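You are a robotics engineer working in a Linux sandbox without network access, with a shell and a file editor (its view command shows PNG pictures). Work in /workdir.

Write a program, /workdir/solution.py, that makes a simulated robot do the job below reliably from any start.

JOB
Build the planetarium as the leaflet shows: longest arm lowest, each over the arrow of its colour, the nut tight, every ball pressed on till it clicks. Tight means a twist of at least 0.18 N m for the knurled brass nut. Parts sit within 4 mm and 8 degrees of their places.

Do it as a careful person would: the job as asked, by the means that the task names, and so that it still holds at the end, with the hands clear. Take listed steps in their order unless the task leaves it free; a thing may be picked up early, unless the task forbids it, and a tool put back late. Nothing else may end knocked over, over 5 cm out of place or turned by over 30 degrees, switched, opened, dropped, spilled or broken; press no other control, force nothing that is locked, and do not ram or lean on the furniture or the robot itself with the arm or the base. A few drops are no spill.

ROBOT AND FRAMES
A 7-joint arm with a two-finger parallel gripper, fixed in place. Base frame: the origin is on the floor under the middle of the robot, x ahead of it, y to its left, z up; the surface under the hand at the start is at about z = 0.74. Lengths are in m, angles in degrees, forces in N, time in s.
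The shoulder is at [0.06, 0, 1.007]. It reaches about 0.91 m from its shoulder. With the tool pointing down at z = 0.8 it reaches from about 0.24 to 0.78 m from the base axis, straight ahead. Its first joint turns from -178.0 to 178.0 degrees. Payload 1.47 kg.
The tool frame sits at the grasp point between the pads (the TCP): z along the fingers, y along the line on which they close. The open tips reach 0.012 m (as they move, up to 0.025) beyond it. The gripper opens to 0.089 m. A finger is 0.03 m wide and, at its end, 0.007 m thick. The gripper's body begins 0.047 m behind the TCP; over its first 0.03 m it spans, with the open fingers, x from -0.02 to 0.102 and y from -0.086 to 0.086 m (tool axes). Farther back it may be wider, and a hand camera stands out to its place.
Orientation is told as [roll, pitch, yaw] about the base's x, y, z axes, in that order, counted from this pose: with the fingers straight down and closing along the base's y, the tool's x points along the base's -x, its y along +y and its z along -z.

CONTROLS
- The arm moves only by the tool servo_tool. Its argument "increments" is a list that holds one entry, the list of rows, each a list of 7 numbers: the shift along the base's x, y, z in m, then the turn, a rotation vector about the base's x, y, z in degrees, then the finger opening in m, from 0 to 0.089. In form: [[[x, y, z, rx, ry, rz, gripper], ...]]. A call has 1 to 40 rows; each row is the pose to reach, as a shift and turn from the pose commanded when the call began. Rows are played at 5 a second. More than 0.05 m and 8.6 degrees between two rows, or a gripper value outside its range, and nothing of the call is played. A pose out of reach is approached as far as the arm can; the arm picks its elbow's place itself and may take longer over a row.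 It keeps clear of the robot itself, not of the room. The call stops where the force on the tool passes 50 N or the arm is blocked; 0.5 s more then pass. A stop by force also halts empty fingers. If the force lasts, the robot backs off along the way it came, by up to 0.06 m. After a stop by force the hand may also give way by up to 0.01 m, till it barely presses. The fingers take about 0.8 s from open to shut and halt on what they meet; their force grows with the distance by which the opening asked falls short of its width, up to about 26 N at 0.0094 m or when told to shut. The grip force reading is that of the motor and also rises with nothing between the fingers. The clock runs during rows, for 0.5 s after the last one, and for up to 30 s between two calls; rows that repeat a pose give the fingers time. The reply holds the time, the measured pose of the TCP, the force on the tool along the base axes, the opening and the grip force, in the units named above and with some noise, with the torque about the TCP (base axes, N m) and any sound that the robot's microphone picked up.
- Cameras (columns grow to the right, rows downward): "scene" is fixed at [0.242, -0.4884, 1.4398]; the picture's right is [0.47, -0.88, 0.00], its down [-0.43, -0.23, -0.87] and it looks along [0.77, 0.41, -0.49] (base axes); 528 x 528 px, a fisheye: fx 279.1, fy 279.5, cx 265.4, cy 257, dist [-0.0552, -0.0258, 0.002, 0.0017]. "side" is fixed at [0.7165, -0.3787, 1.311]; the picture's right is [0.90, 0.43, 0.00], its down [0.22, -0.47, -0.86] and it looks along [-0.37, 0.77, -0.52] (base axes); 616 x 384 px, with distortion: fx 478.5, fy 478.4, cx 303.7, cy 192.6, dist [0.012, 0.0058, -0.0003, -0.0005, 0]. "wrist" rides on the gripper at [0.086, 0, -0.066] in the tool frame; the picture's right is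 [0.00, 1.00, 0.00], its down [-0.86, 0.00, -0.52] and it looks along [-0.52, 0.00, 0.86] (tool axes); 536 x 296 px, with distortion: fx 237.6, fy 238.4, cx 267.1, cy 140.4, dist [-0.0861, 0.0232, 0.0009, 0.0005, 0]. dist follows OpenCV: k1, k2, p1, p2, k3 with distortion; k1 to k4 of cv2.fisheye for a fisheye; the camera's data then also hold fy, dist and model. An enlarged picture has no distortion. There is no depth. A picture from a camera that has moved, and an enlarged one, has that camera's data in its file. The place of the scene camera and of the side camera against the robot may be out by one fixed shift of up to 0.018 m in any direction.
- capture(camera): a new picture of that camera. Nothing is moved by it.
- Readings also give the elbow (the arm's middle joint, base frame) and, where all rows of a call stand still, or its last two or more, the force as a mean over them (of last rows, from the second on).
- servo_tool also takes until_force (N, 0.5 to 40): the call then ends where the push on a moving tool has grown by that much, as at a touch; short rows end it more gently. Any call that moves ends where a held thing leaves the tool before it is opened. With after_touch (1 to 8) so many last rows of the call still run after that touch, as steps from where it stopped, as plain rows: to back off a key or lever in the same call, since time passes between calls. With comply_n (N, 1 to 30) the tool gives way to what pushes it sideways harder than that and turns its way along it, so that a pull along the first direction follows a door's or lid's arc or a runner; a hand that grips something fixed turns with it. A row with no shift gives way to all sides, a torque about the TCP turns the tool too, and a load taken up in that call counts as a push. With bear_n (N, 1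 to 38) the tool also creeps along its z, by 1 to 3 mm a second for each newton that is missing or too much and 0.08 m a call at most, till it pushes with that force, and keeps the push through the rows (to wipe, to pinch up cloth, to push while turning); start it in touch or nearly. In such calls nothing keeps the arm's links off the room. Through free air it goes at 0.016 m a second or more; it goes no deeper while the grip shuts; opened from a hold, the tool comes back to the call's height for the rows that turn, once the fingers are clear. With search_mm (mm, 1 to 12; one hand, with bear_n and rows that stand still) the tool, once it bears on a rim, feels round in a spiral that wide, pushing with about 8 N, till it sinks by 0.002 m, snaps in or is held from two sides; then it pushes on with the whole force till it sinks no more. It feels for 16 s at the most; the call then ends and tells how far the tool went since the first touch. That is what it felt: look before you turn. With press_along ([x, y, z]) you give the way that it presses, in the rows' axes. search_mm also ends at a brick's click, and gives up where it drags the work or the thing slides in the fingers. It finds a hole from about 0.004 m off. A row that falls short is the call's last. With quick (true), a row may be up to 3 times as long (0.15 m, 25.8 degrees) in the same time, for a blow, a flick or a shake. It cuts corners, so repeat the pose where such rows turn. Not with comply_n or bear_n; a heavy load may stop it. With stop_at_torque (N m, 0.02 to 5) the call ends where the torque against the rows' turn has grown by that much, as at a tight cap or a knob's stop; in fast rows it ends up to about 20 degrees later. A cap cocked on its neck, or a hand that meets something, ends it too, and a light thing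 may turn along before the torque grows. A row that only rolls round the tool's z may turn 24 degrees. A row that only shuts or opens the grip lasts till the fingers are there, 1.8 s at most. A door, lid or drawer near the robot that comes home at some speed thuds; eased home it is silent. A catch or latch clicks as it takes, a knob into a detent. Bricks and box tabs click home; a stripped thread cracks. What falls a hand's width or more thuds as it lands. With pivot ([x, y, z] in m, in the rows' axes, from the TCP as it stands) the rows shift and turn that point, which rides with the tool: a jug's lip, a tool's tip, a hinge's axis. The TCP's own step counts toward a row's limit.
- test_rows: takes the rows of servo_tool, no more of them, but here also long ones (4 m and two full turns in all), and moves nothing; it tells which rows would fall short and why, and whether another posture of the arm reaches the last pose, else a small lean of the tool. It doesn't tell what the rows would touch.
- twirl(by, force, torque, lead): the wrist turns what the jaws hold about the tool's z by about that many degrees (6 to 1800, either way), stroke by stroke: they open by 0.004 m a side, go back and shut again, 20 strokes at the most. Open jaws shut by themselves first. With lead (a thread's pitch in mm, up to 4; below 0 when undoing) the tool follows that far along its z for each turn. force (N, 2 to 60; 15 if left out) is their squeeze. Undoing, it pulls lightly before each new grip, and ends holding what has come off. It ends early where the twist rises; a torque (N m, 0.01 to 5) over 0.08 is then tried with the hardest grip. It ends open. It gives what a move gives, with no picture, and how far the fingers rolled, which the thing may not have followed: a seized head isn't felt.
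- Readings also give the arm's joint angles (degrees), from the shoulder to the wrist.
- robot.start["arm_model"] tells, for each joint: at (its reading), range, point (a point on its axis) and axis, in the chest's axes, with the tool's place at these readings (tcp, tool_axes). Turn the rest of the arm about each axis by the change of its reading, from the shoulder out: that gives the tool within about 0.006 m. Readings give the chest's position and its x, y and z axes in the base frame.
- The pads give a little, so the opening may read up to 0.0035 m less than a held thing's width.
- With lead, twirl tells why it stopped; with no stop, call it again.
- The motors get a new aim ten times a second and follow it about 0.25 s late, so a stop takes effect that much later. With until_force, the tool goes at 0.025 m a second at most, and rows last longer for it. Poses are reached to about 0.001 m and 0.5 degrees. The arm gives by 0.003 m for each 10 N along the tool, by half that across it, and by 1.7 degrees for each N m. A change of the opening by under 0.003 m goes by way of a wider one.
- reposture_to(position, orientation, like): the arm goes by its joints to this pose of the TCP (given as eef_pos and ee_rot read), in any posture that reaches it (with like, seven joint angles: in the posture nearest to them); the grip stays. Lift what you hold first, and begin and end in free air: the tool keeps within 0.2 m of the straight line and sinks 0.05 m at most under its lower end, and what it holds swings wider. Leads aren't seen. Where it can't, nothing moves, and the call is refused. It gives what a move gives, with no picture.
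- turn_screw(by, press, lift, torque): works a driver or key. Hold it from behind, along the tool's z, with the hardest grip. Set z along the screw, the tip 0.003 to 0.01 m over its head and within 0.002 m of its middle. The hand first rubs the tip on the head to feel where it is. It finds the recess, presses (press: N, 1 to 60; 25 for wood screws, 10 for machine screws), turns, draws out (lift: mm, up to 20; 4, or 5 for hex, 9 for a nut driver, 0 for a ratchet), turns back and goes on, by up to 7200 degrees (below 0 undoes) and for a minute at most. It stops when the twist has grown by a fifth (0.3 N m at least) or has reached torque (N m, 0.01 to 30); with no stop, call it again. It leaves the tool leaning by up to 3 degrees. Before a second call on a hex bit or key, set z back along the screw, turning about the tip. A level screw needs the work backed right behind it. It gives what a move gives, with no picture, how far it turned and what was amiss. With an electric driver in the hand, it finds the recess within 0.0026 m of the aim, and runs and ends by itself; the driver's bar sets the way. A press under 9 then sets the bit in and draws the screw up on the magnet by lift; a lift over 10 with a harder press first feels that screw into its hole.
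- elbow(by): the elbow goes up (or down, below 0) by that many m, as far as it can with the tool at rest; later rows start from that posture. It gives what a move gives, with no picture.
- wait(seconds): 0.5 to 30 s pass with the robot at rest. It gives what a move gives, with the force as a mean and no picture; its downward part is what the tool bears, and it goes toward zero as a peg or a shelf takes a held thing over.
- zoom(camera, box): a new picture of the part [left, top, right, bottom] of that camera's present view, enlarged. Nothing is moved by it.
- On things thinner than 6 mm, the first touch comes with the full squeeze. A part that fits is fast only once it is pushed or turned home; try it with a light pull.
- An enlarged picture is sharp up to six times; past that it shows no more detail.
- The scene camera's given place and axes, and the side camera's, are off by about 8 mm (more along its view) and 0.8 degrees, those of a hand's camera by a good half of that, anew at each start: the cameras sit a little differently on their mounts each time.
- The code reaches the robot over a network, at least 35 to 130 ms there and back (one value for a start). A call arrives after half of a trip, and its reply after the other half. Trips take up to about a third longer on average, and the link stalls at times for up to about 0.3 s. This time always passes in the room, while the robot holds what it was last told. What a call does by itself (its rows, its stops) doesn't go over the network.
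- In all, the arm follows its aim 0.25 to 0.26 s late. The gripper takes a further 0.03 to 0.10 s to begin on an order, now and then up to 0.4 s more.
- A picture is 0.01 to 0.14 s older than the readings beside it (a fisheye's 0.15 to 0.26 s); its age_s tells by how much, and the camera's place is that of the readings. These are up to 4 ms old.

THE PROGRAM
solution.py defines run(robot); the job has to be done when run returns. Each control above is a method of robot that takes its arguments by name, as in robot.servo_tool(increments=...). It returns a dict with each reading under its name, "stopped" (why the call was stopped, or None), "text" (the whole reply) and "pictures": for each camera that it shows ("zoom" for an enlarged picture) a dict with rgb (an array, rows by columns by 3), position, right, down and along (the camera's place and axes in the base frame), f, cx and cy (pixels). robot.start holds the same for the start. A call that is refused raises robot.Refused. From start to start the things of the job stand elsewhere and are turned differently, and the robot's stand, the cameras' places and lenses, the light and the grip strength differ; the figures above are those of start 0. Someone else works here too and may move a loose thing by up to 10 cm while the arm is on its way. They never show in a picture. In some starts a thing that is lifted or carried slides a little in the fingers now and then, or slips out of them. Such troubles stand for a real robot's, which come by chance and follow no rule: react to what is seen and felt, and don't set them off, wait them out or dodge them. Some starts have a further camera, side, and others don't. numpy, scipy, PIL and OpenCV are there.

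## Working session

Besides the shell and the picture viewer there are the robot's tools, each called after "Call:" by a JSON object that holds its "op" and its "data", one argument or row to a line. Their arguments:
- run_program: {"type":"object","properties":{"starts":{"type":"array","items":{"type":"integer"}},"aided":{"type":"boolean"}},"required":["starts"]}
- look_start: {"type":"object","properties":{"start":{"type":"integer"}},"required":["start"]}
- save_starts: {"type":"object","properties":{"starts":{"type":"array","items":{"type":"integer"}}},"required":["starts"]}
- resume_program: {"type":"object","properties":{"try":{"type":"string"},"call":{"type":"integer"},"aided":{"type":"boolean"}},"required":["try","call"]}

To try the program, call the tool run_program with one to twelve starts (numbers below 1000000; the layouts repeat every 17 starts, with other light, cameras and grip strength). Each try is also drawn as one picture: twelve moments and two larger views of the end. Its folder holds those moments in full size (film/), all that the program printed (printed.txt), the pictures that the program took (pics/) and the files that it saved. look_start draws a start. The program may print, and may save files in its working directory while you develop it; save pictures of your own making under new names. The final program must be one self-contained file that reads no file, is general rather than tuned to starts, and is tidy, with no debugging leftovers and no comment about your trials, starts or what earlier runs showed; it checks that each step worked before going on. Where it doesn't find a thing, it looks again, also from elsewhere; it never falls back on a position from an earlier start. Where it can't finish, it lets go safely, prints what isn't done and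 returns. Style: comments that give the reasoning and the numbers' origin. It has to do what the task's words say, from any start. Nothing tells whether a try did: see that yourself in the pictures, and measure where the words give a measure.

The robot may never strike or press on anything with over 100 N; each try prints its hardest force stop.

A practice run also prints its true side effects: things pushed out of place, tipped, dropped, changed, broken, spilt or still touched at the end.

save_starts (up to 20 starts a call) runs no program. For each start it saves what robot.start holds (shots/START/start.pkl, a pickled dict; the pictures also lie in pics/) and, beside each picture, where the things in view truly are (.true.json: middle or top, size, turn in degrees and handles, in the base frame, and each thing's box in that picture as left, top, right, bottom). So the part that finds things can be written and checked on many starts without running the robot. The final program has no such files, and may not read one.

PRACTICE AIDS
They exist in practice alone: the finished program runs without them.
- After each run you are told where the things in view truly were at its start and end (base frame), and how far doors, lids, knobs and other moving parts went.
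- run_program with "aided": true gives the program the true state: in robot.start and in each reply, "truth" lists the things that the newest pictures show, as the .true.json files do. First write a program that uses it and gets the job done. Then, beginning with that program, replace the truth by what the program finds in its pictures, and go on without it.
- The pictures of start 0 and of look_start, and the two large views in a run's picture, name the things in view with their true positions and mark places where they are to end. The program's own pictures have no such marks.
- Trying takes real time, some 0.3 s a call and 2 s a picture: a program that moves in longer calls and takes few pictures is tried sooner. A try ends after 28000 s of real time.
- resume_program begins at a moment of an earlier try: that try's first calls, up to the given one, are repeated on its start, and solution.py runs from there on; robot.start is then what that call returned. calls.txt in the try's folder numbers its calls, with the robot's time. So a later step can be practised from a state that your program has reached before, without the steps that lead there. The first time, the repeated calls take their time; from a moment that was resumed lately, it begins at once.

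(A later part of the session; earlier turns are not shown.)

```bash
cd /workdir; cat src/40_camera.py src/45_map.py
```

```text
# ------------------------------------------------------------------ the hand camera

class View:
    """An undistorted picture, with the hand's state when it was taken."""

    def __init__(self, camera, picture):
        self.source = camera
        self.rgb = np.ascontiguousarray(picture["rgb"])
        self.height, self.width = self.rgb.shape[:2]
        self.f, self.centre = picture["f"], np.array([picture["cx"], picture["cy"]])
        axes = rot(rotvec(np.array([picture[k] for k in ("right", "down", "along")]).T))
        self.told = pose(axes, 1000 * np.array(picture["position"])) @ inverse(MOUNT)
        self.gap = camera.hand.gap

    @property
    def tool(self):
        bias = self.source.bias
        return pose(rot(-bias[3:]) @ self.told[:3, :3], self.told[:3, 3] - bias[:3])

    @property
    def eye(self):
        return self.tool @ self.source.mount

    def project(self, points):
        """Pixels of points given in the camera's frame."""
        return self.centre + self.f * points[..., :2] / np.maximum(points[..., 2:], 5)

    def pixels(self, points):
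        return self.project(apply(inverse(self.eye), points))

    def inside(self, pixels, margin=0):
        return ((pixels >= margin) & (pixels <= (self.width - 1 - margin, self.height - 1 - margin))).all(-1)

    def on_plane(self, pixels, height):
        eye = self.eye
        rays = np.concatenate([(pixels - self.centre) / self.f, np.ones_like(pixels[..., :1])], -1) @ eye[:3, :3].T
        return eye[:3, 3] + rays * ((height - eye[2, 3]) / np.minimum(rays[..., 2], -0.05))[..., None]

    def depths(self, things=(), grow=1.5):
        """For each pixel, how near the fingers or any of the things come in front of the camera."""
        seen = inverse(self.eye)
        bodies = [apply(inverse(self.source.mount), corners(*box)) for box in hand_boxes(self.gap)[:6]]
        for thing in things:
            C = seen @ thing.pose if thing.grip is None else inverse(self.source.mount) @ thing.grip
            bodies += [apply(C, solid) for solid in thing.cover(inverse(C)[:3, 3])]
        depth = np.full((self.height, self.width), 1e4, np.float32)
        for body in sorted(bodies, key=lambda b: -b[:, 2].min()):
            near, pixels = body[:, 2].min(), self.project(body)
            if body[:, 2].max() > 10 and (pixels.max(0) > 0).all() and (pixels.min(0) < (self.width, self.height)).all():
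                hull = cv2.convexHull(pixels.round().astype(np.int32))
                cv2.fillConvexPoly(depth, hull, float(near))
                width = 2 * grow * self.f / max(body[:, 2].mean(), 60)
                cv2.polylines(depth, [hull], True, float(near), max(1, int(width)))
        return depth

    def outline(self, part, C):
        """Points on the edges that the part shows when its pose in the camera's frame is C,
        and the outward normal of each in the picture."""
        union = np.zeros((self.height, self.width), np.uint8)
        loops = []
        for solid in part.solids(inverse(C)[:3, 3]):
            pixels = self.project(apply(C, solid))
            hull = cv2.convexHull(pixels.astype(np.float32), returnPoints=False)[:, 0]
            cv2.fillConvexPoly(union, (16 * pixels[hull]).round().astype(np.int32), 1, shift=4)
            loops.append((solid[hull], True))
        points, normals = [np.empty((0, 3))], [np.empty((0, 2))]
        for loop, silhouette in loops + [(mark, False) for mark in part.marks]:
            pixels = self.project(apply(C, loop))
            sides = np.roll(pixels, -1, 0) - pixels
            along = np.concatenate([[0], np.cumsum(norm(sides))])
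            at = np.arange(1, min(along[-1], 2e4), 3.)
            side = np.searchsorted(along, at) - 1
            share = ((at - along[side]) / norm(sides[side]))[:, None]
            p = loop[side] * (1 - share) + np.roll(loop, -1, 0)[side] * share
            n = unit(sides[side])[:, ::-1] * (1, -1)
            uv = self.project(apply(C, p))
            n *= np.sign(((uv - pixels.mean(0)) * n).sum(1))[:, None]
            keep = self.inside(uv, 5)
            if silhouette:
                keep &= sample(union, uv + 2.5 * n, cv2.INTER_NEAREST) == 0
            elif len(loop) < 8:         # corners blur
                keep &= np.minimum(at - along[side], along[side + 1] - at) > 3
            points.append(p[keep])
            normals.append(n[keep])
        return np.vstack(points), np.vstack(normals)

    def nearest_edge(self, pixels, normals, reach):
        """How far along each normal the best edge lies, and its contrast. A change of hue
        counts more than one of brightness, which shadows make too."""
        steps = np.arange(-reach - 2, reach + 2.1, 0.5)
        grid = pixels[:, None] + steps[:, None] * normals[:, None]
        across = normals[:, None, ::-1] * (1, -1)
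        image = self.rgb.astype(np.float32)
        profile = sum(sample(image, grid + k * across) for k in (-1, 0, 1)) / 3
        change, level = profile[:, 5:] - profile[:, :-5], (profile[:, 5:] + profile[:, :-5]) / 2
        shade = (change * unit(level + 8)).sum(-1)
        contrast = np.sqrt(6 * (change ** 2).sum(-1) - 5 * shade ** 2 + 1e-9) / np.sqrt(norm(level) + 30)
        middles = (steps[5:] + steps[:-5]) / 2
        best = (contrast * (1 - 0.3 * (middles / reach) ** 2))[:, 1:-1].argmax(1) + 1
        a, b, c = (contrast[np.arange(len(best)), best + k] for k in (-1, 0, 1))
        offset = middles[best] + 0.25 * np.clip((a - c) / np.minimum(a - 2 * b + c, -1e-6), -2, 2)
        return offset, b * ((b >= a * 0.97) & (b >= c * 0.97))

    def gradients(self, blur):
        """The squares xx, xy and yy of the picture's relative change per pixel, hue counting most."""
        image = cv2.GaussianBlur(np.log(self.rgb + np.float32(8)), (0, 0), blur)
        gy, gx = np.gradient(2.5 * image - 1.5 * image.mean(-1, keepdims=True), axis=(0, 1))
        return np.stack([(gx * gx).mean(-1), (gx * gy).mean(-1), (gy * gy).mean(-1)], -1)

    def plan(self, image, corner, shape, scale, height):
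        """The picture, or an image of its size, redrawn as a map of a level plane
        (columns along x, rows along y, scale mm a pixel)."""
        seen = inverse(self.eye)
        K = np.array([[self.f, 0, self.centre[0]], [0, self.f, self.centre[1]], [0, 0, 1]])
        H = K @ np.column_stack([scale * seen[:3, :2], apply(seen, (*corner[:2], height))])
        return cv2.warpPerspective(image, H, shape[::-1], flags=cv2.INTER_LINEAR | cv2.WARP_INVERSE_MAP)


def sample(image, pixels, how=cv2.INTER_LINEAR):
    """The image's values at any array of pixel positions."""
    flat = np.asarray(pixels, np.float32).reshape(-1, 2)
    grid = np.resize(flat, (len(flat) // 1000 + 1, 1000, 2)) if len(flat) else np.zeros((1, 1, 2), np.float32)
    values = cv2.remap(image, grid, None, how, borderMode=cv2.BORDER_REPLICATE)
    return values.reshape(-1, *image.shape[2:])[:len(flat)].reshape(pixels.shape[:-1] + image.shape[2:])


def edge_strength(gradients, pixels, normals, faint):
    """0 to 1 for how clearly an edge with that normal runs through each pixel."""
    (nx, ny), (xx, xy, yy) = np.moveaxis(normals, -1, 0), np.moveaxis(sample(gradients, pixels), -1, 0)
    across = xx * nx * nx + 2 * xy * nx * ny + yy * ny * ny
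    return across / (across + 5 * (xx + yy - across) + faint ** 2)


def snap(part, T, view, reach):
    """The pose, shifted on the level by up to reach mm (an arm's end swings by half that),
    at which the part's outline lies best on the edges in a view."""
    points, normals = view.outline(part, inverse(view.eye) @ T)
    if len(points) < 8:
        return T
    thin = len(points) // 120 + 1
    gradients = view.gradients(max(0.8, 0.7 * view.f / norm(T[:3, 3] - view.eye[:3, 3])))
    shifts = np.pad(grid(reach, 1.).reshape(-1, 2), ((0, 0), (0, 1)))
    best = (-1, T)
    for turn in np.degrees(np.linspace(-1, 1, 7) * reach / 2 / part.length) if isinstance(part, Arm) else [0]:
        turned = pose(rot(turn * Z) @ T[:3, :3], T[:3, 3])
        pixels = view.pixels(apply(turned, points[::thin]) + shifts[:, None])
        score = edge_strength(gradients, pixels, normals[::thin], 0.03).mean(1) - 0.05 * norm(shifts) / reach
        if score.max() > best[0]:
            best = score.max(), shifted(turned, shifts[score.argmax()])
    return best[1]


def match_edges(part, views, placed, sigma, slack, others=()):
    """Fit a part's edges to pictures. placed(x, view) gives the part's pose in the camera's
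    frame for the unknowns x, which are expected within sigma; slack is how many mm the
    edges may be out at first. Returns x and the share of the edges that was found."""
    sigma = np.asarray(sigma, float)
    x = np.zeros(len(sigma))
    depths = [view.depths(others) for view in views]
    share = 0.
    for narrowing in (1, 0.7, 0.45, 0.3, 0.15, 0, 0):
        slopes, misses, weights, scales = [], [], [], []
        for view, depth in zip(views, depths):
            C = placed(x, view)
            points, normals = view.outline(part, C)
            seen = apply(C, points)
            clear = sample(depth, view.project(seen), cv2.INTER_NEAREST) > seen[:, 2] + 3
            if clear.sum() < 8:
                continue
            points, normals, pixels = points[clear], normals[clear], view.project(seen[clear])
            zoom = view.f / seen[clear, 2].mean()
            reach = max(2.5, part.roughness * zoom, narrowing * slack * zoom)
            offset, contrast = view.nearest_edge(pixels, normals, round(2 * reach) / 2)
            slopes.append(np.column_stack([((view.project(apply(placed(x + 0.01 * e, view), points)) - pixels)
                                            * normals).sum(1) / 0.01 for e in np.eye(len(x))]))
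            misses.append(offset)
            weights.append(np.clip(contrast / 1.5 - 0.3, 0, 1))
            scales.append(np.full(len(offset), reach / 4))
        if not slopes:
            return x, 0.
        J, miss, weight, scale = map(np.concatenate, (slopes, misses, weights, scales))
        step = np.zeros(len(x))
        for k in (3, 2, 1.4, 1, 1):
            # Neighbouring points err together: about ten count as one independent reading.
            w = 0.1 * weight / (scale ** 2 + ((miss - J @ step) / k) ** 2)
            step = np.linalg.solve(J.T @ (w[:, None] * J) + np.diag(sigma ** -2), J.T @ (w * miss) - x / sigma ** 2)
        x = x + step
        share = np.mean((weight > 0.3) & (np.abs(miss - J @ step) < 2 * scale))
    return x, share


def nudged(T, x, axes=np.eye(3)):
    """The pose shifted by x[:3] and turned about its origin by x[3:], both in the given axes."""
    return pose(rot(axes @ x[3:6]) @ T[:3, :3], T[:3, 3] + axes @ x[:3])


def fit(part, T, views, sigma, slack, others=(), axes=np.eye(3)):
    """Refine the pose of a part that stands still while the views are taken."""
    seen = {view: inverse(view.eye) for view in views}
    x, share = match_edges(part, views, lambda x, view: seen[view] @ nudged(T, x, axes), sigma, slack, others)
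    return nudged(T, x, axes), share


def fit_in_hand(part, view, sigma, slack):
    """Refine the pose of the held part in the tool frame."""
    seen = inverse(view.source.mount)
    x, share = match_edges(part, [view], lambda x, view: seen @ nudged(part.grip, x), sigma, slack)
    return nudged(part.grip, x), share


def directions(spacing, about=Z, within=180):
    """Evenly spread directions, about spacing degrees apart, in a cone."""
    share = (1 - np.cos(np.radians(within))) / 2
    k = np.arange(int(41253 * share / spacing ** 2)) + 0.5
    z = 1 - 2 * share * k / len(k)
    return (heading(137.508 * k) * np.sqrt(1 - z ** 2)[:, None] + z[:, None] * Z) @ swing(Z, about).T


def stub_evidence(ball, view, centre, ways, others=()):
    """For each way in which a ball's stub might point (in the camera's frame, like the centre):
    the mm of its outline that show as edges in the view, less those that should and don't."""
    zoom = view.f / centre[2]
    gradients = view.gradients(max(0.8, 0.3 * zoom))
    depths, eye = view.depths(others), unit(-centre)
    evidence = []
    for way in np.array_split(ways[:, None], len(ways) // 1500 + 1):
        aside = unit(np.cross(way, eye + 1e-6))
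        nearer, facing = np.cross(aside, way), way @ eye
        pieces = []     # points from the centre, their stretch of outline, whether the stub itself shows them
        for radius, out, n, faces in [(5, ball.depth, 24, 0), (2.2, ball.depth, 12, 0.3)] + ball.flange:
            cos, sin = heading(np.arange(n) * 360 / n).T[:2, :, None]
            shown = (facing > faces) | ((sin.T > 0) & (faces == 0))
            pieces.append((out * way + radius * (cos * aside + sin * nearer),
                           (cos * nearer - sin * aside) * 2 * np.pi * radius / n, shown))
        for side in (5, -5):
            points = (ball.depth - np.arange(0.5, 4)[:, None]) * way + side * aside
            pieces.append((points, way + 0 * points, np.ones(points.shape[:2], bool)))
        points, stretch, shown = (np.concatenate(part, 1) for part in zip(*pieces))
        # The ball hides what is behind it, and its own limb proves nothing.
        sight = unit(centre + points)
        off_limb = norm(np.cross(centre, sight)) - ball.radius
        shown &= (off_limb > 0.7) | ((off_limb < -0.7) & ((points * sight).sum(-1) < 0))
        pixels = view.project(centre + points)
        shown &= view.inside(pixels, 2) & (sample(depths, pixels, cv2.INTER_NEAREST) > centre[2] + points[..., 2])
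        tangent = (view.project(centre + points + stretch) - pixels) / zoom
        strength = edge_strength(gradients, pixels, unit(tangent)[..., ::-1] * (1, -1), 0.17 / zoom)
        evidence.append((shown * norm(tangent) * (strength - 0.4)).sum(1))
    return np.concatenate(evidence)


class Camera:
    def __init__(self, hand):
        self.hand = hand
        self.lens = {k: v for k, v in hand.robot.start["pictures"]["wrist"].items() if k != "rgb"}
        self.size = np.array(hand.robot.start["pictures"]["wrist"]["rgb"].shape[1::-1])
        self.mount, self.balance = MOUNT, np.ones(3)
        self.biases, self.bias = [], np.zeros(6)

    def take(self, box=None):
        box = (0, 0, *self.size) if box is None else box
        reply = self.hand.robot.zoom(camera="wrist", box=[int(b) for b in box])
        view = View(self, reply["pictures"]["zoom"])
        # A picture's stated place is finer and fresher than the last move's reading,
        # but lies off it by a constant, which is averaged out here.
        T = self.hand.pose
        self.biases.append([*(view.told - T)[:3, 3], *rotvec(view.told[:3, :3] @ T[:3, :3].T)])
        self.bias = np.median(self.biases, 0)
        return view

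    def raw_pixels(self, points, tool):
        """Where points lie in the camera's own, distorted picture."""
        seen = apply(inverse(tool @ self.mount), points)
        flat = np.clip(seen[..., :2] / np.maximum(seen[..., 2:], 5), -1.5, 1.5)
        r2, lens = (flat ** 2).sum(-1, keepdims=True), self.lens
        flat *= 1 + lens["dist"][0] * r2 + lens["dist"][1] * r2 ** 2
        return flat * lens["f"] + (lens["cx"], lens["cy"])

    def frame(self, points, margin):
        """An enlarged picture that holds the points, with a margin in mm round them."""
        points = np.atleast_2d(points)
        pixels = self.raw_pixels(points, self.hand.pose)
        distance = norm(points - apply(self.hand.pose, self.mount[:3, 3])).min()
        low, high = pixels.min(0), pixels.max(0)
        # Enlarging more than six times shows nothing more.
        half = self.size / 2 * np.clip(((high - low + 2 * margin * self.lens["f"] / distance) / self.size).max(), 1 / 6, 1)
        middle = np.clip((low + high) / 2, half, self.size - half)
        return self.take(np.concatenate([middle - half, middle + half]).round())

    def viewpoint(self, target, distance, yaw, lean, up=10, right=0):
        """The tool pose that has the target so many degrees off the picture's middle."""
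        R = pointing_down(yaw, lean)
        ray = self.mount[:3, :3] @ unit(np.array([np.tan(np.radians(right)), -np.tan(np.radians(up)), 1]))
        return pose(R, target - R @ (self.mount[:3, 3] + distance * ray))


# ------------------------------------------------------------------ maps of the table

def tone(rgb, balance=1.):
    """Hue and, as a third value, brightness on a scale where like steps are alike in weight."""
    rgb = np.asarray(rgb, np.float32) * np.float32(balance) + 4
    total = rgb.sum(-1)
    return np.stack([100 * rgb[..., 0] / total, 100 * rgb[..., 2] / total, 8 * np.log(total)], -1)


def likeness(tones, hue, spread=1.):
    """0 to 1 for how well tones match a hue or a range of hues. Sheen pales a colour,
    so more is allowed that way."""
    ends = np.float32(hue).reshape(-1, 2)
    span, away = ends[-1] - ends[0], ends.mean(0) - np.float32(PAPER) + 1e-3
    off, along = tones[..., :2] - ends[0], unit(away)
    if span.any():
        off -= np.clip(off @ span / (span @ span), 0, 1)[..., None] * span
    paler = off @ along / float(1.7 + 0.17 * norm(away))
    aside = off @ (along[::-1] * np.float32((1, -1))) / float(1.5 + 0.05 * norm(away))
    return np.exp(-(paler ** 2 + aside ** 2) / (2 * spread ** 2))


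def distinct(a, b):
    """0 to 1 for how clearly two tones differ."""
    square = ((a - b) ** 2).sum(-1)
    return square / (square + 9)


def grid(radius, scale):
    span = np.arange(-int(radius / scale), int(radius / scale) + 1) * scale
    return np.stack(np.meshgrid(span, span), -1).astype(np.float32)


def slid(image, step):
    """The image that holds, at each pixel, the value found one step (columns, rows) away."""
    return cv2.warpAffine(image, np.column_stack([np.eye(2), step]), image.shape[1::-1],
                          flags=cv2.INTER_LINEAR | cv2.WARP_INVERSE_MAP)


def peaks(score, spacing, count):
    """(column, row) of the highest local maxima."""
    rows, columns = np.nonzero((score > 0) & (score >= cv2.dilate(score, np.ones((spacing, spacing), np.uint8))))
    best = np.argsort(-score[rows, columns])[:count]
    return np.column_stack([columns[best], rows[best]])


class Map:
    """Views merged into one picture from above, true to scale at the height where
    hubs and small balls lie."""

    def __init__(self, views, height, low, high, hiding=(), scale=1.5):
        self.views, self.contrasts = views, None
        self.corner, self.scale, self.height = np.array(low[:2], float), scale, height
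        shape = tuple(int(n) for n in (np.subtract(high, low)[1::-1] / scale))
        total, weights = np.zeros(shape + (3,), np.float32), np.zeros(shape, np.float32)
        for view in views:
            # Each view counts most in its middle, and not at all where the table is hidden.
            clear = np.pad(view.depths(hiding) > 1e3, 1).astype(np.uint8)
            weight = (cv2.distanceTransform(clear, cv2.DIST_L2, 3)[1:-1, 1:-1] / 100) ** 3
            shrink = scale * view.f / (view.eye[2, 3] - height)
            rgb = cv2.GaussianBlur(view.rgb, (0, 0), shrink / 2.5) if shrink > 1.5 else view.rgb
            weight = view.plan(weight, self.corner, shape, scale, height)
            total += weight[..., None] * view.plan(rgb, self.corner, shape, scale, height)
            weights += weight
        self.known = weights > 1e-4
        total /= np.maximum(weights, 1e-4)[..., None]
        self.tones = tone(cv2.GaussianBlur(total, (0, 0), 0.7), views[0].source.balance)

    def pixels(self, points):
        return (np.asarray(points)[..., :2] - self.corner) / self.scale

    def places(self, pixels, z=0.):
        xy = self.corner + self.scale * np.asarray(pixels, float)
        return np.concatenate([xy, np.full(xy.shape[:-1] + (1,), z)], -1)

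    def witnesses(self, place):
        """The views that show a place on the map, the most squarely first."""
        point = np.array([*place[:2], self.height])
        margin = {view: np.minimum(view.pixels(point), (view.width, view.height) - view.pixels(point)).min()
                  for view in self.views}
        return sorted((view for view in self.views if margin[view] > 12), key=margin.get, reverse=True)

    def patches(self, mask, closing, opening, least):
        """Outlines of the large regions of a mask, in mm; closing and opening in mm, least in mm^2."""
        mask = (mask & self.known).astype(np.uint8)
        for how, size in ((cv2.MORPH_OPEN, 4), (cv2.MORPH_CLOSE, closing), (cv2.MORPH_OPEN, opening)):
            mask = cv2.morphologyEx(mask, how, (norm(grid(size / 2, self.scale)) <= size / 2).astype(np.uint8))
        outlines = [self.places(c[:, 0])[:, :2].astype(np.float32)
                    for c in cv2.findContours(mask, cv2.RETR_EXTERNAL, cv2.CHAIN_APPROX_SIMPLE)[0]]
        return sorted((c for c in outlines if cv2.contourArea(c) > least), key=cv2.contourArea, reverse=True)

    def rectangle(self, inside, outside, half, open_side=False):
        """The pose of the rectangle that best has the one mask in it and the other round it
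        (but for its +y side, if that is open), and the mean agreement, up to 1."""
        coarse = 6.
        inside, outside = (cv2.resize((mask & self.known).astype(np.float32), None, None, self.scale / coarse,
                                      self.scale / coarse, cv2.INTER_AREA) for mask in (inside, outside))
        offsets = grid(norm(half) + 30, coarse)
        best = (0, None)
        for yaw in range(0, 360 if open_side else 180, 3):
            local = offsets @ rot(yaw * Z)[:2, :2].astype(np.float32)
            depth = (half - np.abs(local)).min(-1)
            within = ((depth > 0) & (depth < 50)).astype(np.float32)
            band = ((depth <= 0) & (depth > -20) & ~(open_side & (local[..., 1] > half[1]))).astype(np.float32)
            score = (cv2.filter2D(inside - outside / 2, -1, within / within.sum(), borderType=cv2.BORDER_CONSTANT)
                     + cv2.filter2D(outside - inside / 2, -1, band / band.sum(), borderType=cv2.BORDER_CONSTANT)) / 2
            _, value, _, spot = cv2.minMaxLoc(score)
            if value > best[0]:
                best = value, pose(rot(yaw * Z), self.places((np.add(spot, 0.5) * coarse / self.scale) - 0.5))
        return best[::-1]

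    def region(self, polygon):
        mask = np.zeros(self.known.shape, np.uint8)
        return cv2.fillPoly(mask, [self.pixels(polygon).round().astype(np.int32)], 1) > 0

    def edges(self):
        """For six directions, how clearly the tone changes over 4 mm that way."""
        if self.contrasts is None:
            steps = 2.2 / self.scale * heading(np.arange(0, 180, 30))[:, :2]
            self.contrasts = [distinct(slid(self.tones, step), slid(self.tones, -step)) for step in steps]
        return self.contrasts

    def footprint(self, spheres, margin):
        mask = np.zeros(self.known.shape, np.uint8)
        for (column, row), radius in zip(self.pixels(spheres).round().astype(int), spheres[:, 3]):
            cv2.circle(mask, (int(column), int(row)), int((radius + margin) / self.scale), 1, -1)
        return mask > 0

    def discs(self, part, ground, allowed, count):
        """The likeliest places of a round thing of the part's hue and size, with their scores.
        ground masks what such a thing may stand on, allowed where its middle may be."""
        radius = part.top[0]
        if isinstance(part, Ball):      # seen aslant and from nearer, a ball covers more of the map
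            radius *= 1.03 + radius / 400
        hole = 17.5 if isinstance(part, Ring) else 7.5 if isinstance(part, Arm) else 0
        distance = norm(grid(radius, self.scale))
        kernel = ((distance >= hole) & (distance <= 0.85 * radius)).astype(np.float32)
        match = cv2.filter2D(likeness(self.tones, part.hue, 1.1), -1, kernel / kernel.sum())
        steps = (radius / self.scale * heading(np.arange(0, 360, 30))[:, :2]).round()
        rim = sum(slid(self.edges()[k % 6], step) for k, step in enumerate(steps)) / 12
        score = rim * np.sqrt(np.maximum(match, 0)) * allowed
        found = []
        for column, row in peaks(score, int(radius / self.scale) | 1, 6 * count):
            place = self.places((column, row))
            inner = sample(self.tones, self.pixels(place + circle((hole + 1.4 * radius) / 2.2, n=16)))
            round_about = self.pixels(place + circle(radius + 6, n=16))
            stands_out = distinct(inner[:, None], sample(self.tones, round_about)).mean()
            standing = sample(ground.astype(np.float32), round_about).mean()
            found.append((score[row, column] * match[row, column] ** 0.5 * stands_out * min(1, 0.1 + 1.4 * standing), place))
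        found.sort(key=lambda entry: -entry[0])
        return [entry for entry in found[:count] if entry[0] > max(0.04, 0.3 * found[0][0])]

    def beam(self, arm, hub):
        """The direction in which a beam of the arm's hue and length leaves a hub, and how clear it is."""
        yaws = np.arange(0, 360, 1.5)
        middle = hub + np.arange(18, arm.length, 3.)[:, None, None] * heading(yaws)
        on, left, right = (sample(self.tones, self.pixels(middle + d * heading(yaws + 90))) for d in (0, 9, -9))
        score = (likeness(on, arm.hue, 1.6) ** 0.5 * np.minimum(distinct(on, left), distinct(on, right))).mean(0)
        score = ndimage.gaussian_filter1d(score, 1, mode="wrap")
        return yaws[score.argmax()], score.max()
```

```bash
cd /workdir; cat src/50_survey.py src/55_look.py
```

```text
# ------------------------------------------------------------------ finding things

def spot_chart(view, table):
    """A rough pose of the chart in a view, or None: eight bright spots in a ring,
    whose colours come in the arrows' order."""
    scale, height = 3., table + CHART
    corner = view.on_plane(np.array([view.width / 2, view.height / 2]), height)[:2] - 600
    clear = view.depths() > 1e3
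    rgb = view.plan(cv2.blur(view.rgb, (2, 2)), corner, (400, 400), scale, height)
    known = view.plan(clear.astype(np.float32), corner, (400, 400), scale, height)
    light = np.log(rgb.max(-1) + np.float32(10))
    offsets = grid(90, scale)
    ring = (np.abs(norm(offsets) - 66) < 7).astype(np.float32)
    ring /= ring.sum()
    wave = ring * np.exp(8j * np.radians(bearing(offsets)))
    wave -= ring * wave.sum()
    eightfold = cv2.filter2D(light, -1, wave.real) + 1j * cv2.filter2D(light, -1, wave.imag)
    score = (np.abs(eightfold) * (cv2.filter2D(known, -1, ring) > 0.75)).astype(np.float32)
    wanted = np.array([ARROW_HUE[colour] for colour in ARROWS])
    for column, row in peaks(score, 15, 4):
        yaw = np.angle(eightfold[row, column], deg=True) / 8
        spots = (column, row) + 66 / scale * heading(yaw + 45 * np.arange(8))[:, :2]
        hues = tone(sample(rgb, spots))[:, :2]
        agreement = [np.corrcoef((np.roll(hues, -k, 0) - hues.mean(0)).ravel(),
                                 (wanted - wanted.mean(0)).ravel())[0, 1] for k in range(8)]
        if score[row, column] > 0.08 and max(agreement) > 0.9:
            return pose(rot((yaw + 45 * np.argmax(agreement)) * Z), (*(corner + scale * np.array([column, row])), table))
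    return None


class Scene:
    """The robot and what it knows of the table."""

    def __init__(self, robot):
        self.hand = Hand(robot)
        self.camera = Camera(self.hand)
        self.room = Room(self.hand)
        self.chart = Chart()
        self.post = Post(self.chart)
        self.arms = {colour: Arm(colour) for colour in ARMS}
        self.balls = {colour: Ball(colour) for colour in RADIUS}
        self.nut, self.ring = Nut(), Ring()
        self.parts = [*self.arms.values(), self.nut, *self.balls.values(), self.ring]      # in the leaflet's order
        self.room.things = {thing.name: thing for thing in [self.chart, self.post] + self.parts}

    def azimuth(self, point):
        return bearing(point - self.hand.chain.shoulder)

    def overhead(self, azimuth, out=520, height=420):
        """A pose high over the table with the camera turned sideways, so that the picture's
        width spans the arm's reach and its upper half, clear of the fingers, looks straight down."""
        spot = self.hand.chain.shoulder * (1, 1, 0) + out * heading(azimuth) + self.room.table * Z
        side = 90 if self.hand.joints[6] > 0 else -90
        return self.camera.viewpoint(spot, height, azimuth + side, 16, up=15)

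    def find_chart(self):
        first = self.azimuth(self.hand.pose[:3, 3])
        for turn in (None, 0, 25, 50, 75, -25, -50, -75, 100, -100):
            if turn is None or self.room.travel(self.overhead(first + turn)):
                T = spot_chart(self.camera.take(), self.room.table)
                if T is not None:
                    return self.move_model(T)
        raise Trouble("the star chart was not found")

    def move_model(self, T):
        """The base is found at a new pose; what is built on it has gone along."""
        for part in self.parts:
            if part.seated:
                part.pose = T @ inverse(self.chart.pose) @ part.pose
        self.chart.pose = T

    def calibrate(self):
        """Measure how the camera really sits on the hand, along with the chart's pose.
        The views differ in side, slant, distance and the chart's place in the picture,
        so that no error of the one can pass for an error of the other."""
        chart, camera = self.chart, self.camera
        camera.mount = MOUNT
        stations = [(25, -25, 300, 6, -10), (40, -8, 400, 15, 25), (60, -28, 380, 3, 22),
                    (80, 25, 300, 14, -24), (90, -20, 300, 6, -20), (100, 40, 380, 14, 25),
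                    (120, 8, 270, 10, 15), (145, 25, 380, 15, -25), (165, 42, 330, 14, 15)]
        middle, side, views = apply(chart.pose, CHART * Z), np.sign(self.hand.joints[6] + 1e-3), []
        for turn, lean, distance, up, right in stations:
            yaw = self.azimuth(middle) + side * turn
            if any(self.room.travel(camera.viewpoint(middle, distance, yaw, k * lean, up, side * right), rest=3)
                   for k in (1, 0.6)):
                views.append(camera.frame(apply(chart.pose, circle(85, CHART)), 15))
        rough = [spot_chart(view, self.room.table) for view in views]
        if sum(T is not None for T in rough) < 5:
            return False
        start = [T for T in rough if T is not None][-1]
        start[:3, 3] = np.median([T[:3, 3] for T in rough if T is not None], 0)
        chart.pose = start
        for slack in (10, 3):
            T, mount = chart.pose, camera.mount
            x, share = match_edges(chart, views, lambda x, view: inverse(view.tool @ nudged(mount, x[6:])) @ nudged(T, x),
                                   (20, 20, 20, 0.01, 0.01, 5, 8, 8, 8, 2, 2, 2), slack, [self.post])
            chart.pose, camera.mount = nudged(T, x), nudged(mount, x[6:])
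        log("calibrated", share, chart.pose[:3, 3], bearing(chart.pose[:3, 0]), (camera.mount - MOUNT)[:3, 3])
        if share < 0.9:     # someone may have moved the base meanwhile
            return False
        self.room.table = chart.pose[2, 3]
        self.balance(views)
        return True

    def sweep(self, azimuths, **where):
        """Pictures of the table, two side by side from each station."""
        now = self.azimuth(self.hand.pose[:3, 3])
        views = []
        for azimuth in sorted(azimuths, reverse=bool(now > np.mean(azimuths))):
            if self.room.travel(self.overhead(azimuth, **where), OPEN):
                views += [self.camera.take(np.array(box) * np.tile(self.camera.size, 2))
                          for box in ((0, 0, 0.54, 0.54), (0.46, 0, 1, 0.54))]
        return views

    def balance(self, views):
        """Gains that bring the arrows to their listed hues."""
        spots = apply(self.chart.pose, [heading(45. * k) * 66 + circle(3, CHART, n=8) for k in range(8)])
        seen = np.array([np.median(sample(view.rgb, view.pixels(spots)), 1) for view in views]) + 4
        wanted = np.array([(r, 100 - r - b, b) for r, b in map(ARROW_HUE.get, ARROWS)])
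        ratios = np.log(wanted / seen).reshape(-1, 3)
        self.camera.balance = np.exp(np.median(ratios - ratios.mean(1, keepdims=True), 0))

    def map_fixtures(self, plan):
        """Enter the trays with their pegs, the leaflet and the cloths."""
        room, tones, views = self.room, plan.tones, plan.views
        wood = likeness(tones, WOOD, 1.2) > 0.4
        light = tones[..., 2] - np.median(tones[..., 2][wood & plan.known])
        slate = (likeness(tones, SLATE, 1.2) > 0.45) & (light > -10) & (light < 1) & (tones[..., 1] > 28.2)
        paper = (tones[..., 0] < 40.5) & (light > -1.5) & ~slate
        pegs = [(x, y) for x in (-102, -34, 34, 102) for y in (-70, 0, 70)]
        for tray in (Tray("peg tray", 230, pegs), Tray("plain tray", 270, [])):
            T, agreement = plan.rectangle(slate, wood, tray.half)
            log(tray.name, agreement)
            if agreement > 0.6:
                tray.pose, share = fit(tray, shifted(T, room.table * Z), views, (8, 8, 0.01, 0.01, 0.01, 3), 8)
                log(tray.pose[:3, 3], bearing(tray.pose[:3, 0]), share)
                room.things[tray.name] = tray
                room.trays.append(tray)
                slate &= ~plan.region(apply(tray.pose, tray.marks[0]))
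        leaflet = Leaflet()
        T, agreement = plan.rectangle(paper, wood & ~paper, np.array([212, 55]), open_side=True)
        log("leaflet", agreement)
        if agreement > 0.5:
            T = shifted(T, room.table * Z - 55 * T[:3, 1])
            leaflet.pose, share = fit(leaflet, T, views, (10, 10, 0.01, 0.01, 0.01, 3), 14, axes=T[:3, :3])
            log(leaflet.pose[:3, 3], bearing(leaflet.pose[:3, 0]), rotvec(T[:3, :3].T @ leaflet.pose[:3, :3]), share)
            room.things[leaflet.name] = leaflet
        # Any other large coloured patch is taken for a heap of cloth, up to 50 mm high.
        coloured = (norm(tones[..., :2] - WOOD) > 9.5) & (norm(tones[..., :2] - SLATE) > 7)
        for k, outline in enumerate(plan.patches(coloured, 14, 50, 8000)):
            depth = cv2.distanceTransform(plan.region(outline).astype(np.uint8), cv2.DIST_L2, 3)[::10, ::10] * plan.scale
            rows, columns = np.nonzero(depth > 8)
            radii = np.minimum(depth[rows, columns], 25)
            middles = plan.places(10 * np.column_stack([columns, rows]), room.table) + radii[:, None] * Z
            room.things[f"cloth {k}"] = Cloth(f"cloth {k}", np.column_stack([middles, radii]))

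    def merge(self, views):
        """A map of what the views show of the table, within the arm's reach."""
        shoulder = self.hand.chain.shoulder
        middles = [self.azimuth(view.eye[:3, 3]) for view in views]
        sector = np.vstack([shoulder + r * heading(np.linspace(min(middles) - 20, max(middles) + 20, 30))
                            for r in (150, 950)])
        tall = [thing for thing in self.room.things.values() if thing.seated or isinstance(thing, Leaflet)]
        return Map(views, self.room.table + 11, sector.min(0), sector.max(0), tall)

    def whole_table(self):
        """The parts lie within 65 degrees of the base, as seen from the shoulder."""
        return self.azimuth(self.chart.pose[:3, 3]) + np.arange(-70, 71, 14)

    def map_table(self):
        views = self.sweep(self.whole_table())
        for view in views:
            seen = spot_chart(view, self.room.table)
            if seen is not None and apart(seen, self.chart.pose)[0] > 8:
                self.chart.pose = seen
        self.map_fixtures(self.merge(views))
        plan = self.merge(views)
        self.locate(self.parts, plan)
        # A part can be set down for a new grip on bare wood or well inside a tray. The floor
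        # has the wood's hue too, so only what lies between things on the table counts.
        standing = [thing.spheres()[:, :2] for thing in self.room.things.values()
                    if thing.pose is not None and (thing not in self.parts or thing.merit > 0.5)]
        standing += [apply(tray.pose, tray.marks[0])[:, :2] for tray in self.room.trays]
        level = plan.region(cv2.convexHull(np.vstack(standing).astype(np.float32))[:, 0])
        level &= (likeness(plan.tones, WOOD, 1.5) > 0.3) & plan.known
        level = cv2.blur(level.astype(np.float32), (50, 50)) > 0.8
        for tray in self.room.trays:
            level &= ~plan.region(apply(tray.pose, tray.marks[0] * (*(1 + 35 / tray.half), 1)))
            level |= plan.region(apply(tray.pose, tray.marks[0] * (*(1 - 40 / tray.half), 1)))
        self.spots = plan.places(14 * np.argwhere(level[::14, ::14])[:, ::-1])
        self.spots[:, 2] = self.room.ground(self.spots)
        self.room.fog = 0
        keep(self, views)

    def lying(self, part, place, yaw=0.):
        """The pose of a part that rests at a place."""
        lift = part.radius + 1.5 if isinstance(part, Ball) else 10 * isinstance(part, Ring)
        return pose(rot(yaw * Z), (*place[:2], self.room.ground(place) + lift))

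    def candidates(self, part, plan, ground, allowed):
        """(merit, pose) for the places in a map where the part's edges can be fitted."""
        found = []
        for score, place in plan.discs(part, ground, allowed, 4):
            yaw, beam = plan.beam(part, place) if isinstance(part, Arm) else (0, 1)
            views = plan.witnesses(place)[:2]
            if beam < 0.3 or not views or any(merit > 1.15 * score ** 0.4 for merit, _ in found):
                continue
            # What stands higher than the map's plane is drawn shifted in it.
            height = self.lying(part, place)[2, 3] + part.top[1]
            place = views[0].on_plane(views[0].pixels(np.array([*place[:2], plan.height])), height)
            T = snap(part, self.lying(part, place, yaw), views[0], 0.4 * part.top[0] + 4)
            T, share = fit(part, T, views, (4, 4, 1.5, 0.3, 0.3, 4 * isinstance(part, Arm) + 0.1), 2)
            log("   cand", part.name, T[:3, 3], share, score, beam)
            found.append((share * score ** 0.4, T))
        return found

    def locate(self, parts, plan, thresholds=(0.5, 0.2)):
        """Give each of the parts its best place in the map, no place twice, and its other
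        places as leads. Returns the parts that found no place; they keep their poses."""
        ground = likeness(plan.tones, WOOD, 1.3) > 0.35
        for tray in self.room.trays:
            ground |= plan.region(apply(tray.pose, tray.marks[0] * (1.03, 1.03, 1)))
        allowed = cv2.blur((ground & plan.known).astype(np.float32), (50, 50)) > 0.25
        allowed &= cv2.erode(plan.known.astype(np.uint8), np.ones((7, 7), np.uint8)) > 0
        pegs = np.vstack([np.empty((0, 4))] + [tray.spheres() for tray in self.room.trays])
        for thing in self.room.things.values():
            if thing.pose is not None and thing.merit > 0.4 and not (thing in parts or thing in self.room.trays):
                allowed &= ~plan.footprint(thing.spheres()[thing.spheres()[:, 2] < self.room.table + 30], 1)
        # The second round looks again for those whose likeliest places were all other things.
        parts = list(parts)
        for least in thresholds:
            found = []
            for part in parts:
                part.oriented = True        # most balls stand upright
                barred = part.ruled_out if isinstance(part, Ring) else np.vstack([part.ruled_out, pegs])
                found += [(merit, part, T) for merit, T in
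                          self.candidates(part, plan, ground, allowed & ~plan.footprint(barred, 0)) if merit > 0.2]
            # A small part's outline may fit some piece of a large one, so size counts too.
            for merit, part, T in sorted(found, key=lambda e: -50 * e[0] - e[1].length - e[1].top[0]):
                if not sample(allowed.astype(np.uint8), plan.pixels(T[:3, 3]), cv2.INTER_NEAREST):
                    continue
                if part not in parts:
                    part.leads.append(T)
                    log("lead", part.name, merit, T[:3, 3])
                elif merit > least:
                    part.pose, part.merit, part.leads = T, merit, []
                    parts.remove(part)
                    log("found", part.name, T[:3, 3], bearing(T[:3, 0]), merit)
                    if merit > 0.4:
                        allowed &= ~plan.footprint(part.spheres(), 3)
        return parts


class Lookout(Scene):
    """Close looks at single things."""

    def others(self, part):
        return [thing for thing in self.room.things.values()
                if thing is not part and (thing.pose is not None or thing.grip is not None)]

    def loose(self):
        return [part for part in self.parts if not part.seated and part.grip is None]

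    def picture(self, part, margin=8):
        """An enlarged picture of a part, wherever it is."""
        T = part.pose if part.grip is None else self.hand.pose @ part.grip
        points = part.beads[part.beads[:, 2] < 20] if isinstance(part, Arm) else part.beads
        if part.grip is not None and isinstance(part, Arm):
            points = points[points[:, 0] < 30]
        return self.camera.frame(apply(T, points[:, :3]), margin + points[:, 3].max())

    def vantage(self, target, size, views, skip=()):
        """Go to the best of the views (cost, distance, yaw, lean, up) of a thing of that size.
        The more of it is hidden, the worse the view. The yaw taken, or None."""
        hand, room = self.hand, self.room
        poses = np.array([self.camera.viewpoint(target, *view[1:]) for view in views])
        joints, ok = hand.chain.solve(poses)
        costs = np.array([view[0] for view in views]) + hand.chain.strain(joints) / 2
        costs += np.abs(joints - hand.joints).max(1) / 100
        spheres = room.spheres(skip)
        spheres = spheres[spheres[:, 2] + spheres[:, 3] > target[2] + 5]
        for i, T in enumerate(poses):
            sight = apply(T, self.camera.mount[:3, 3]) - target
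            along = np.clip((spheres[:, :3] - target) @ sight / (sight @ sight), 0.1, 1)
            free = (norm(spheres[:, :3] - target - along[:, None] * sight) - spheres[:, 3]).min()
            costs[i] += 5 * max(0, 1 - free / size)
        tries = 0
        for i in np.argsort(costs):
            if ok[i] and room.clearance(poses[i], OPEN)[0] >= 25 and room.arm_clearance(joints[i])[0] >= 15:
                if room.travel(poses[i], OPEN):
                    return views[i][2]
                tries += 1
                if tries == 4:
                    break
        return None

    def look_down_on(self, place, size, skip=(), distance=330):
        """From 330 mm, a picture holds all that lies within a shove (100 mm) of the place."""
        views = [(abs(lean - 12) / 20 + extra / 60, distance + extra, yaw, lean, up) for yaw in np.arange(0, 360, 20)
                 for lean, up in ((12, 10), (24, 6), (-4, 10), (-20, 10)) for extra in (0, 60)]
        if self.vantage(place, size, views, skip) is None:
            raise Trouble("there is no way to a view of it")
        return self.camera.frame(place + circle(125), 0)

    def confirm(self, part, views, reach=0.):
        """Refine the pose of a loose part that is within reach of it; False if its edges are not there."""
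        T = snap(part, part.pose, views[-1], reach) if reach else part.pose
        sigma = 3, 3, 2 if isinstance(part, (Ball, Ring)) else 0.7, 0.2, 0.2, 2 * isinstance(part, Arm) + 0.01
        T, share = fit(part, T, views, sigma, 2.5, self.others(part))
        log("confirm", part.name, share, T[:3, 3], T[:3, 3] - part.pose[:3, 3], rotvec(T[:3, :3] @ part.pose[:3, :3].T))
        if share > 0.5:
            part.pose, part.merit = T, 1.
        return share > 0.5

    def review(self, view):
        """Check the loose parts that should show in a view, and seek in it those that don't."""
        gone = [part for part in self.loose() if part.pose is None or (
            view.inside(view.pixels(part.pose[:3, 3]), 20)
            and fit(part, part.pose, [view], (3, 3, 2, 0.2, 0.2, 2), 3, self.others(part))[1] < 0.35)]
        log("review", [part.name for part in gone])
        if gone:
            self.locate(gone, self.merge([view]), (0.45,))

    def find(self, part):
        """Close views of a loose part, wherever it has got to. If it is not where it was,
        it is sought near by, then at its leads, then all over the table from two heights."""
        sweeps = [(None, {})] * (part.pose is not None) + [(self.whole_table(), {})] + [
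            (self.whole_table() + 7, dict(out=out, height=330)) for out in (400, 680)]
        while True:
            if part.pose is not None:
                last = part.pose[:3, 3]
                self.review(self.look_down_on(last, part.top[0], [part.name]))
                if norm(part.pose[:3, 3] - last) > 40:
                    self.look_down_on(part.pose[:3, 3], part.top[0], [part.name])
                views = [self.picture(part, 14)]
                if self.orient(part, views) if isinstance(part, Ball) else self.confirm(part, views, 6):
                    part.ruled_out = Part.ruled_out
                    return views
                part.ruled_out = np.vstack([part.ruled_out, with_radius(part.pose[:3, 3], 5)])
                part.pose = None
            if part.leads and sweeps and sweeps[0][0] is not None:
                part.pose, part.merit = part.leads.pop(0), 0.
            elif sweeps:
                azimuths, where = sweeps.pop(0)
                views = self.sweep(self.azimuth(last) + np.array([-14, 0, 14]) if azimuths is None else azimuths, **where)
                if views:
                    self.locate([part], self.merge(views), (0.4 if azimuths is None else 0.2,))
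            else:
                part.ruled_out = Part.ruled_out
                raise Trouble("it was not found")

    def stub(self, ball, views, ways):
        """The likeliest of the ways for the stub to point, and the evidence for it."""
        T = ball.pose if ball.grip is None else views[0].tool @ ball.grip
        evidence = sum(stub_evidence(ball, view, apply(inverse(view.eye), T[:3, 3]), ways @ view.eye[:3, :3],
                                     self.others(ball)) for view in views)
        return ways[evidence.argmax()], evidence.max()

    def orient(self, ball, views):
        """Find a ball's centre and its stub, from slanting views that are added to views.
        A ball on its stub stands higher than one that has tipped over, whose stub shows
        from some side. False if there is no such ball."""
        yaws = []
        for ball.oriented in (True, False):
            if self.confirm(ball, views, 8):
                break
        else:
            return False
        for _ in range(4):
            options = [(extra / 80 + abs(lean + 14) / 40 + sum(max(0, 110 - abs(wrap(yaw - y))) / 15 for y in yaws),
                        190 + extra, yaw, lean, up) for yaw in np.arange(0, 360, 15)
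                       for lean, up in ((-14, -10), (-30, 6), (-4, -10)) for extra in (0, 70, 150)]
            yaws.append(self.vantage(ball.pose[:3, 3], ball.top[0] + 5, options, [ball.name]))
            if yaws[-1] is None:
                break
            views.append(self.picture(ball, 6))
            ball.oriented = False
            ball.pose, share = fit(ball, ball.pose, views, (3, 3, 3, 0.01, 0.01, 0.01), 3, self.others(ball))
            way, evidence = self.stub(ball, views, directions(np.degrees(0.6 / ball.depth)))
            centre = ball.pose[:3, 3]
            spare = centre[2] - self.room.ground(centre) - ball.depth
            log("orient", ball.name, share, "spare", spare, "tilt", angle_between(way, -Z), bearing(way), "evidence", evidence)
            if share < 0.3:
                return False
            if spare > -1.3 and (evidence < 14 or angle_between(way, -Z) < 15):
                way = -Z
            elif evidence < 14 or len(yaws) < 2:
                continue
            ball.pose, ball.oriented = pose(swing(-Z, way), centre), True
            return True
        raise Trouble("it was not seen which way its stub points")

    def measure_chart(self, slack=4):
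        view = self.camera.frame(apply(self.chart.pose, circle(80, CHART)), 5)
        T, share = fit(self.chart, self.chart.pose, [view], (4, 4, 0.1, 0.01, 0.01, 3), slack, self.others(self.chart))
        log("chart", share, T[:3, 3], T[:3, 3] - self.chart.pose[:3, 3], rotvec(T[:3, :3] @ self.chart.pose[:3, :3].T))
        if share > 0.6:
            self.move_model(T)
        return share > 0.6

    def measure_model(self, part):
        """Measure where the seat for a part is now. The base slides easily and may have been
        moved, and the square hole's play lets an arm point up to 2 degrees off its arrow."""
        if not self.measure_chart():
            self.find_chart()
            self.measure_chart(10)
            raise Trouble("the base had moved")
        if isinstance(part, Ball) and part.colour != "sun":
            arm = self.carrier(part)
            view = self.camera.frame(apply(arm.pose, arm.pins[part.colour] - 8 * Z), 20)
            T, share = fit(arm, arm.pose, [view], (0.3, 0.3, 0.3, 0.2, 0.2, 2), 5, self.others(arm), arm.pose[:3, :3])
            log("arm", arm.name, share, (inverse(arm.pose) @ T)[:3, 3], rotvec(arm.pose[:3, :3].T @ T[:3, :3]), "pin", apply(T, arm.pins[arm.colour]) - apply(arm.pose, arm.pins[arm.colour]))
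            if share > 0.5:
                arm.pose = T

    def carrier(self, ball):
        return self.nut if ball.colour == "sun" else self.arms["green" if ball.colour == "moon" else ball.colour]

    def measure_grip(self, part):
        """Measure how the part sits in the fingers; False if it is not seen there."""
        view, grip = self.picture(part), part.grip
        sigma = (2, 0.5, 2, 0.5, 0.7, 1.5 * isinstance(part, Arm) + 0.01)
        if isinstance(part, Ball):
            part.oriented, sigma = False, (2, 0.5, 2, 3, 3, 0.01)
            part.grip = fit_in_hand(part, view, sigma, 4)[0]
            before = -(view.tool @ part.grip)[:3, 2]
            way, evidence = self.stub(part, [view], directions(np.degrees(0.25 / part.depth), before, 30))
            log("stub in hand", angle_between(way, before), evidence)
            if evidence > 6:
                part.grip[:3, :3] = swing(-part.grip[:3, 2], way @ view.tool[:3, :3]) @ part.grip[:3, :3]
            part.oriented = True
        G, share = fit_in_hand(part, view, sigma, 3)
        log("grip", part.name, share, G[:3, 3], G[:3, 3] - grip[:3, 3], rotvec(G[:3, :3] @ grip[:3, :3].T), self.hand.gap)
        self.hold(part, G if share > 0.5 else grip)
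        return share > 0.5

    def hold(self, part, grip):
        part.pose, part.grip = None, grip
        self.room.load = moved(grip, part.beads)

    def unhold(self, part):
        part.pose, part.grip = self.hand.pose @ part.grip, None
        self.room.load = None
```

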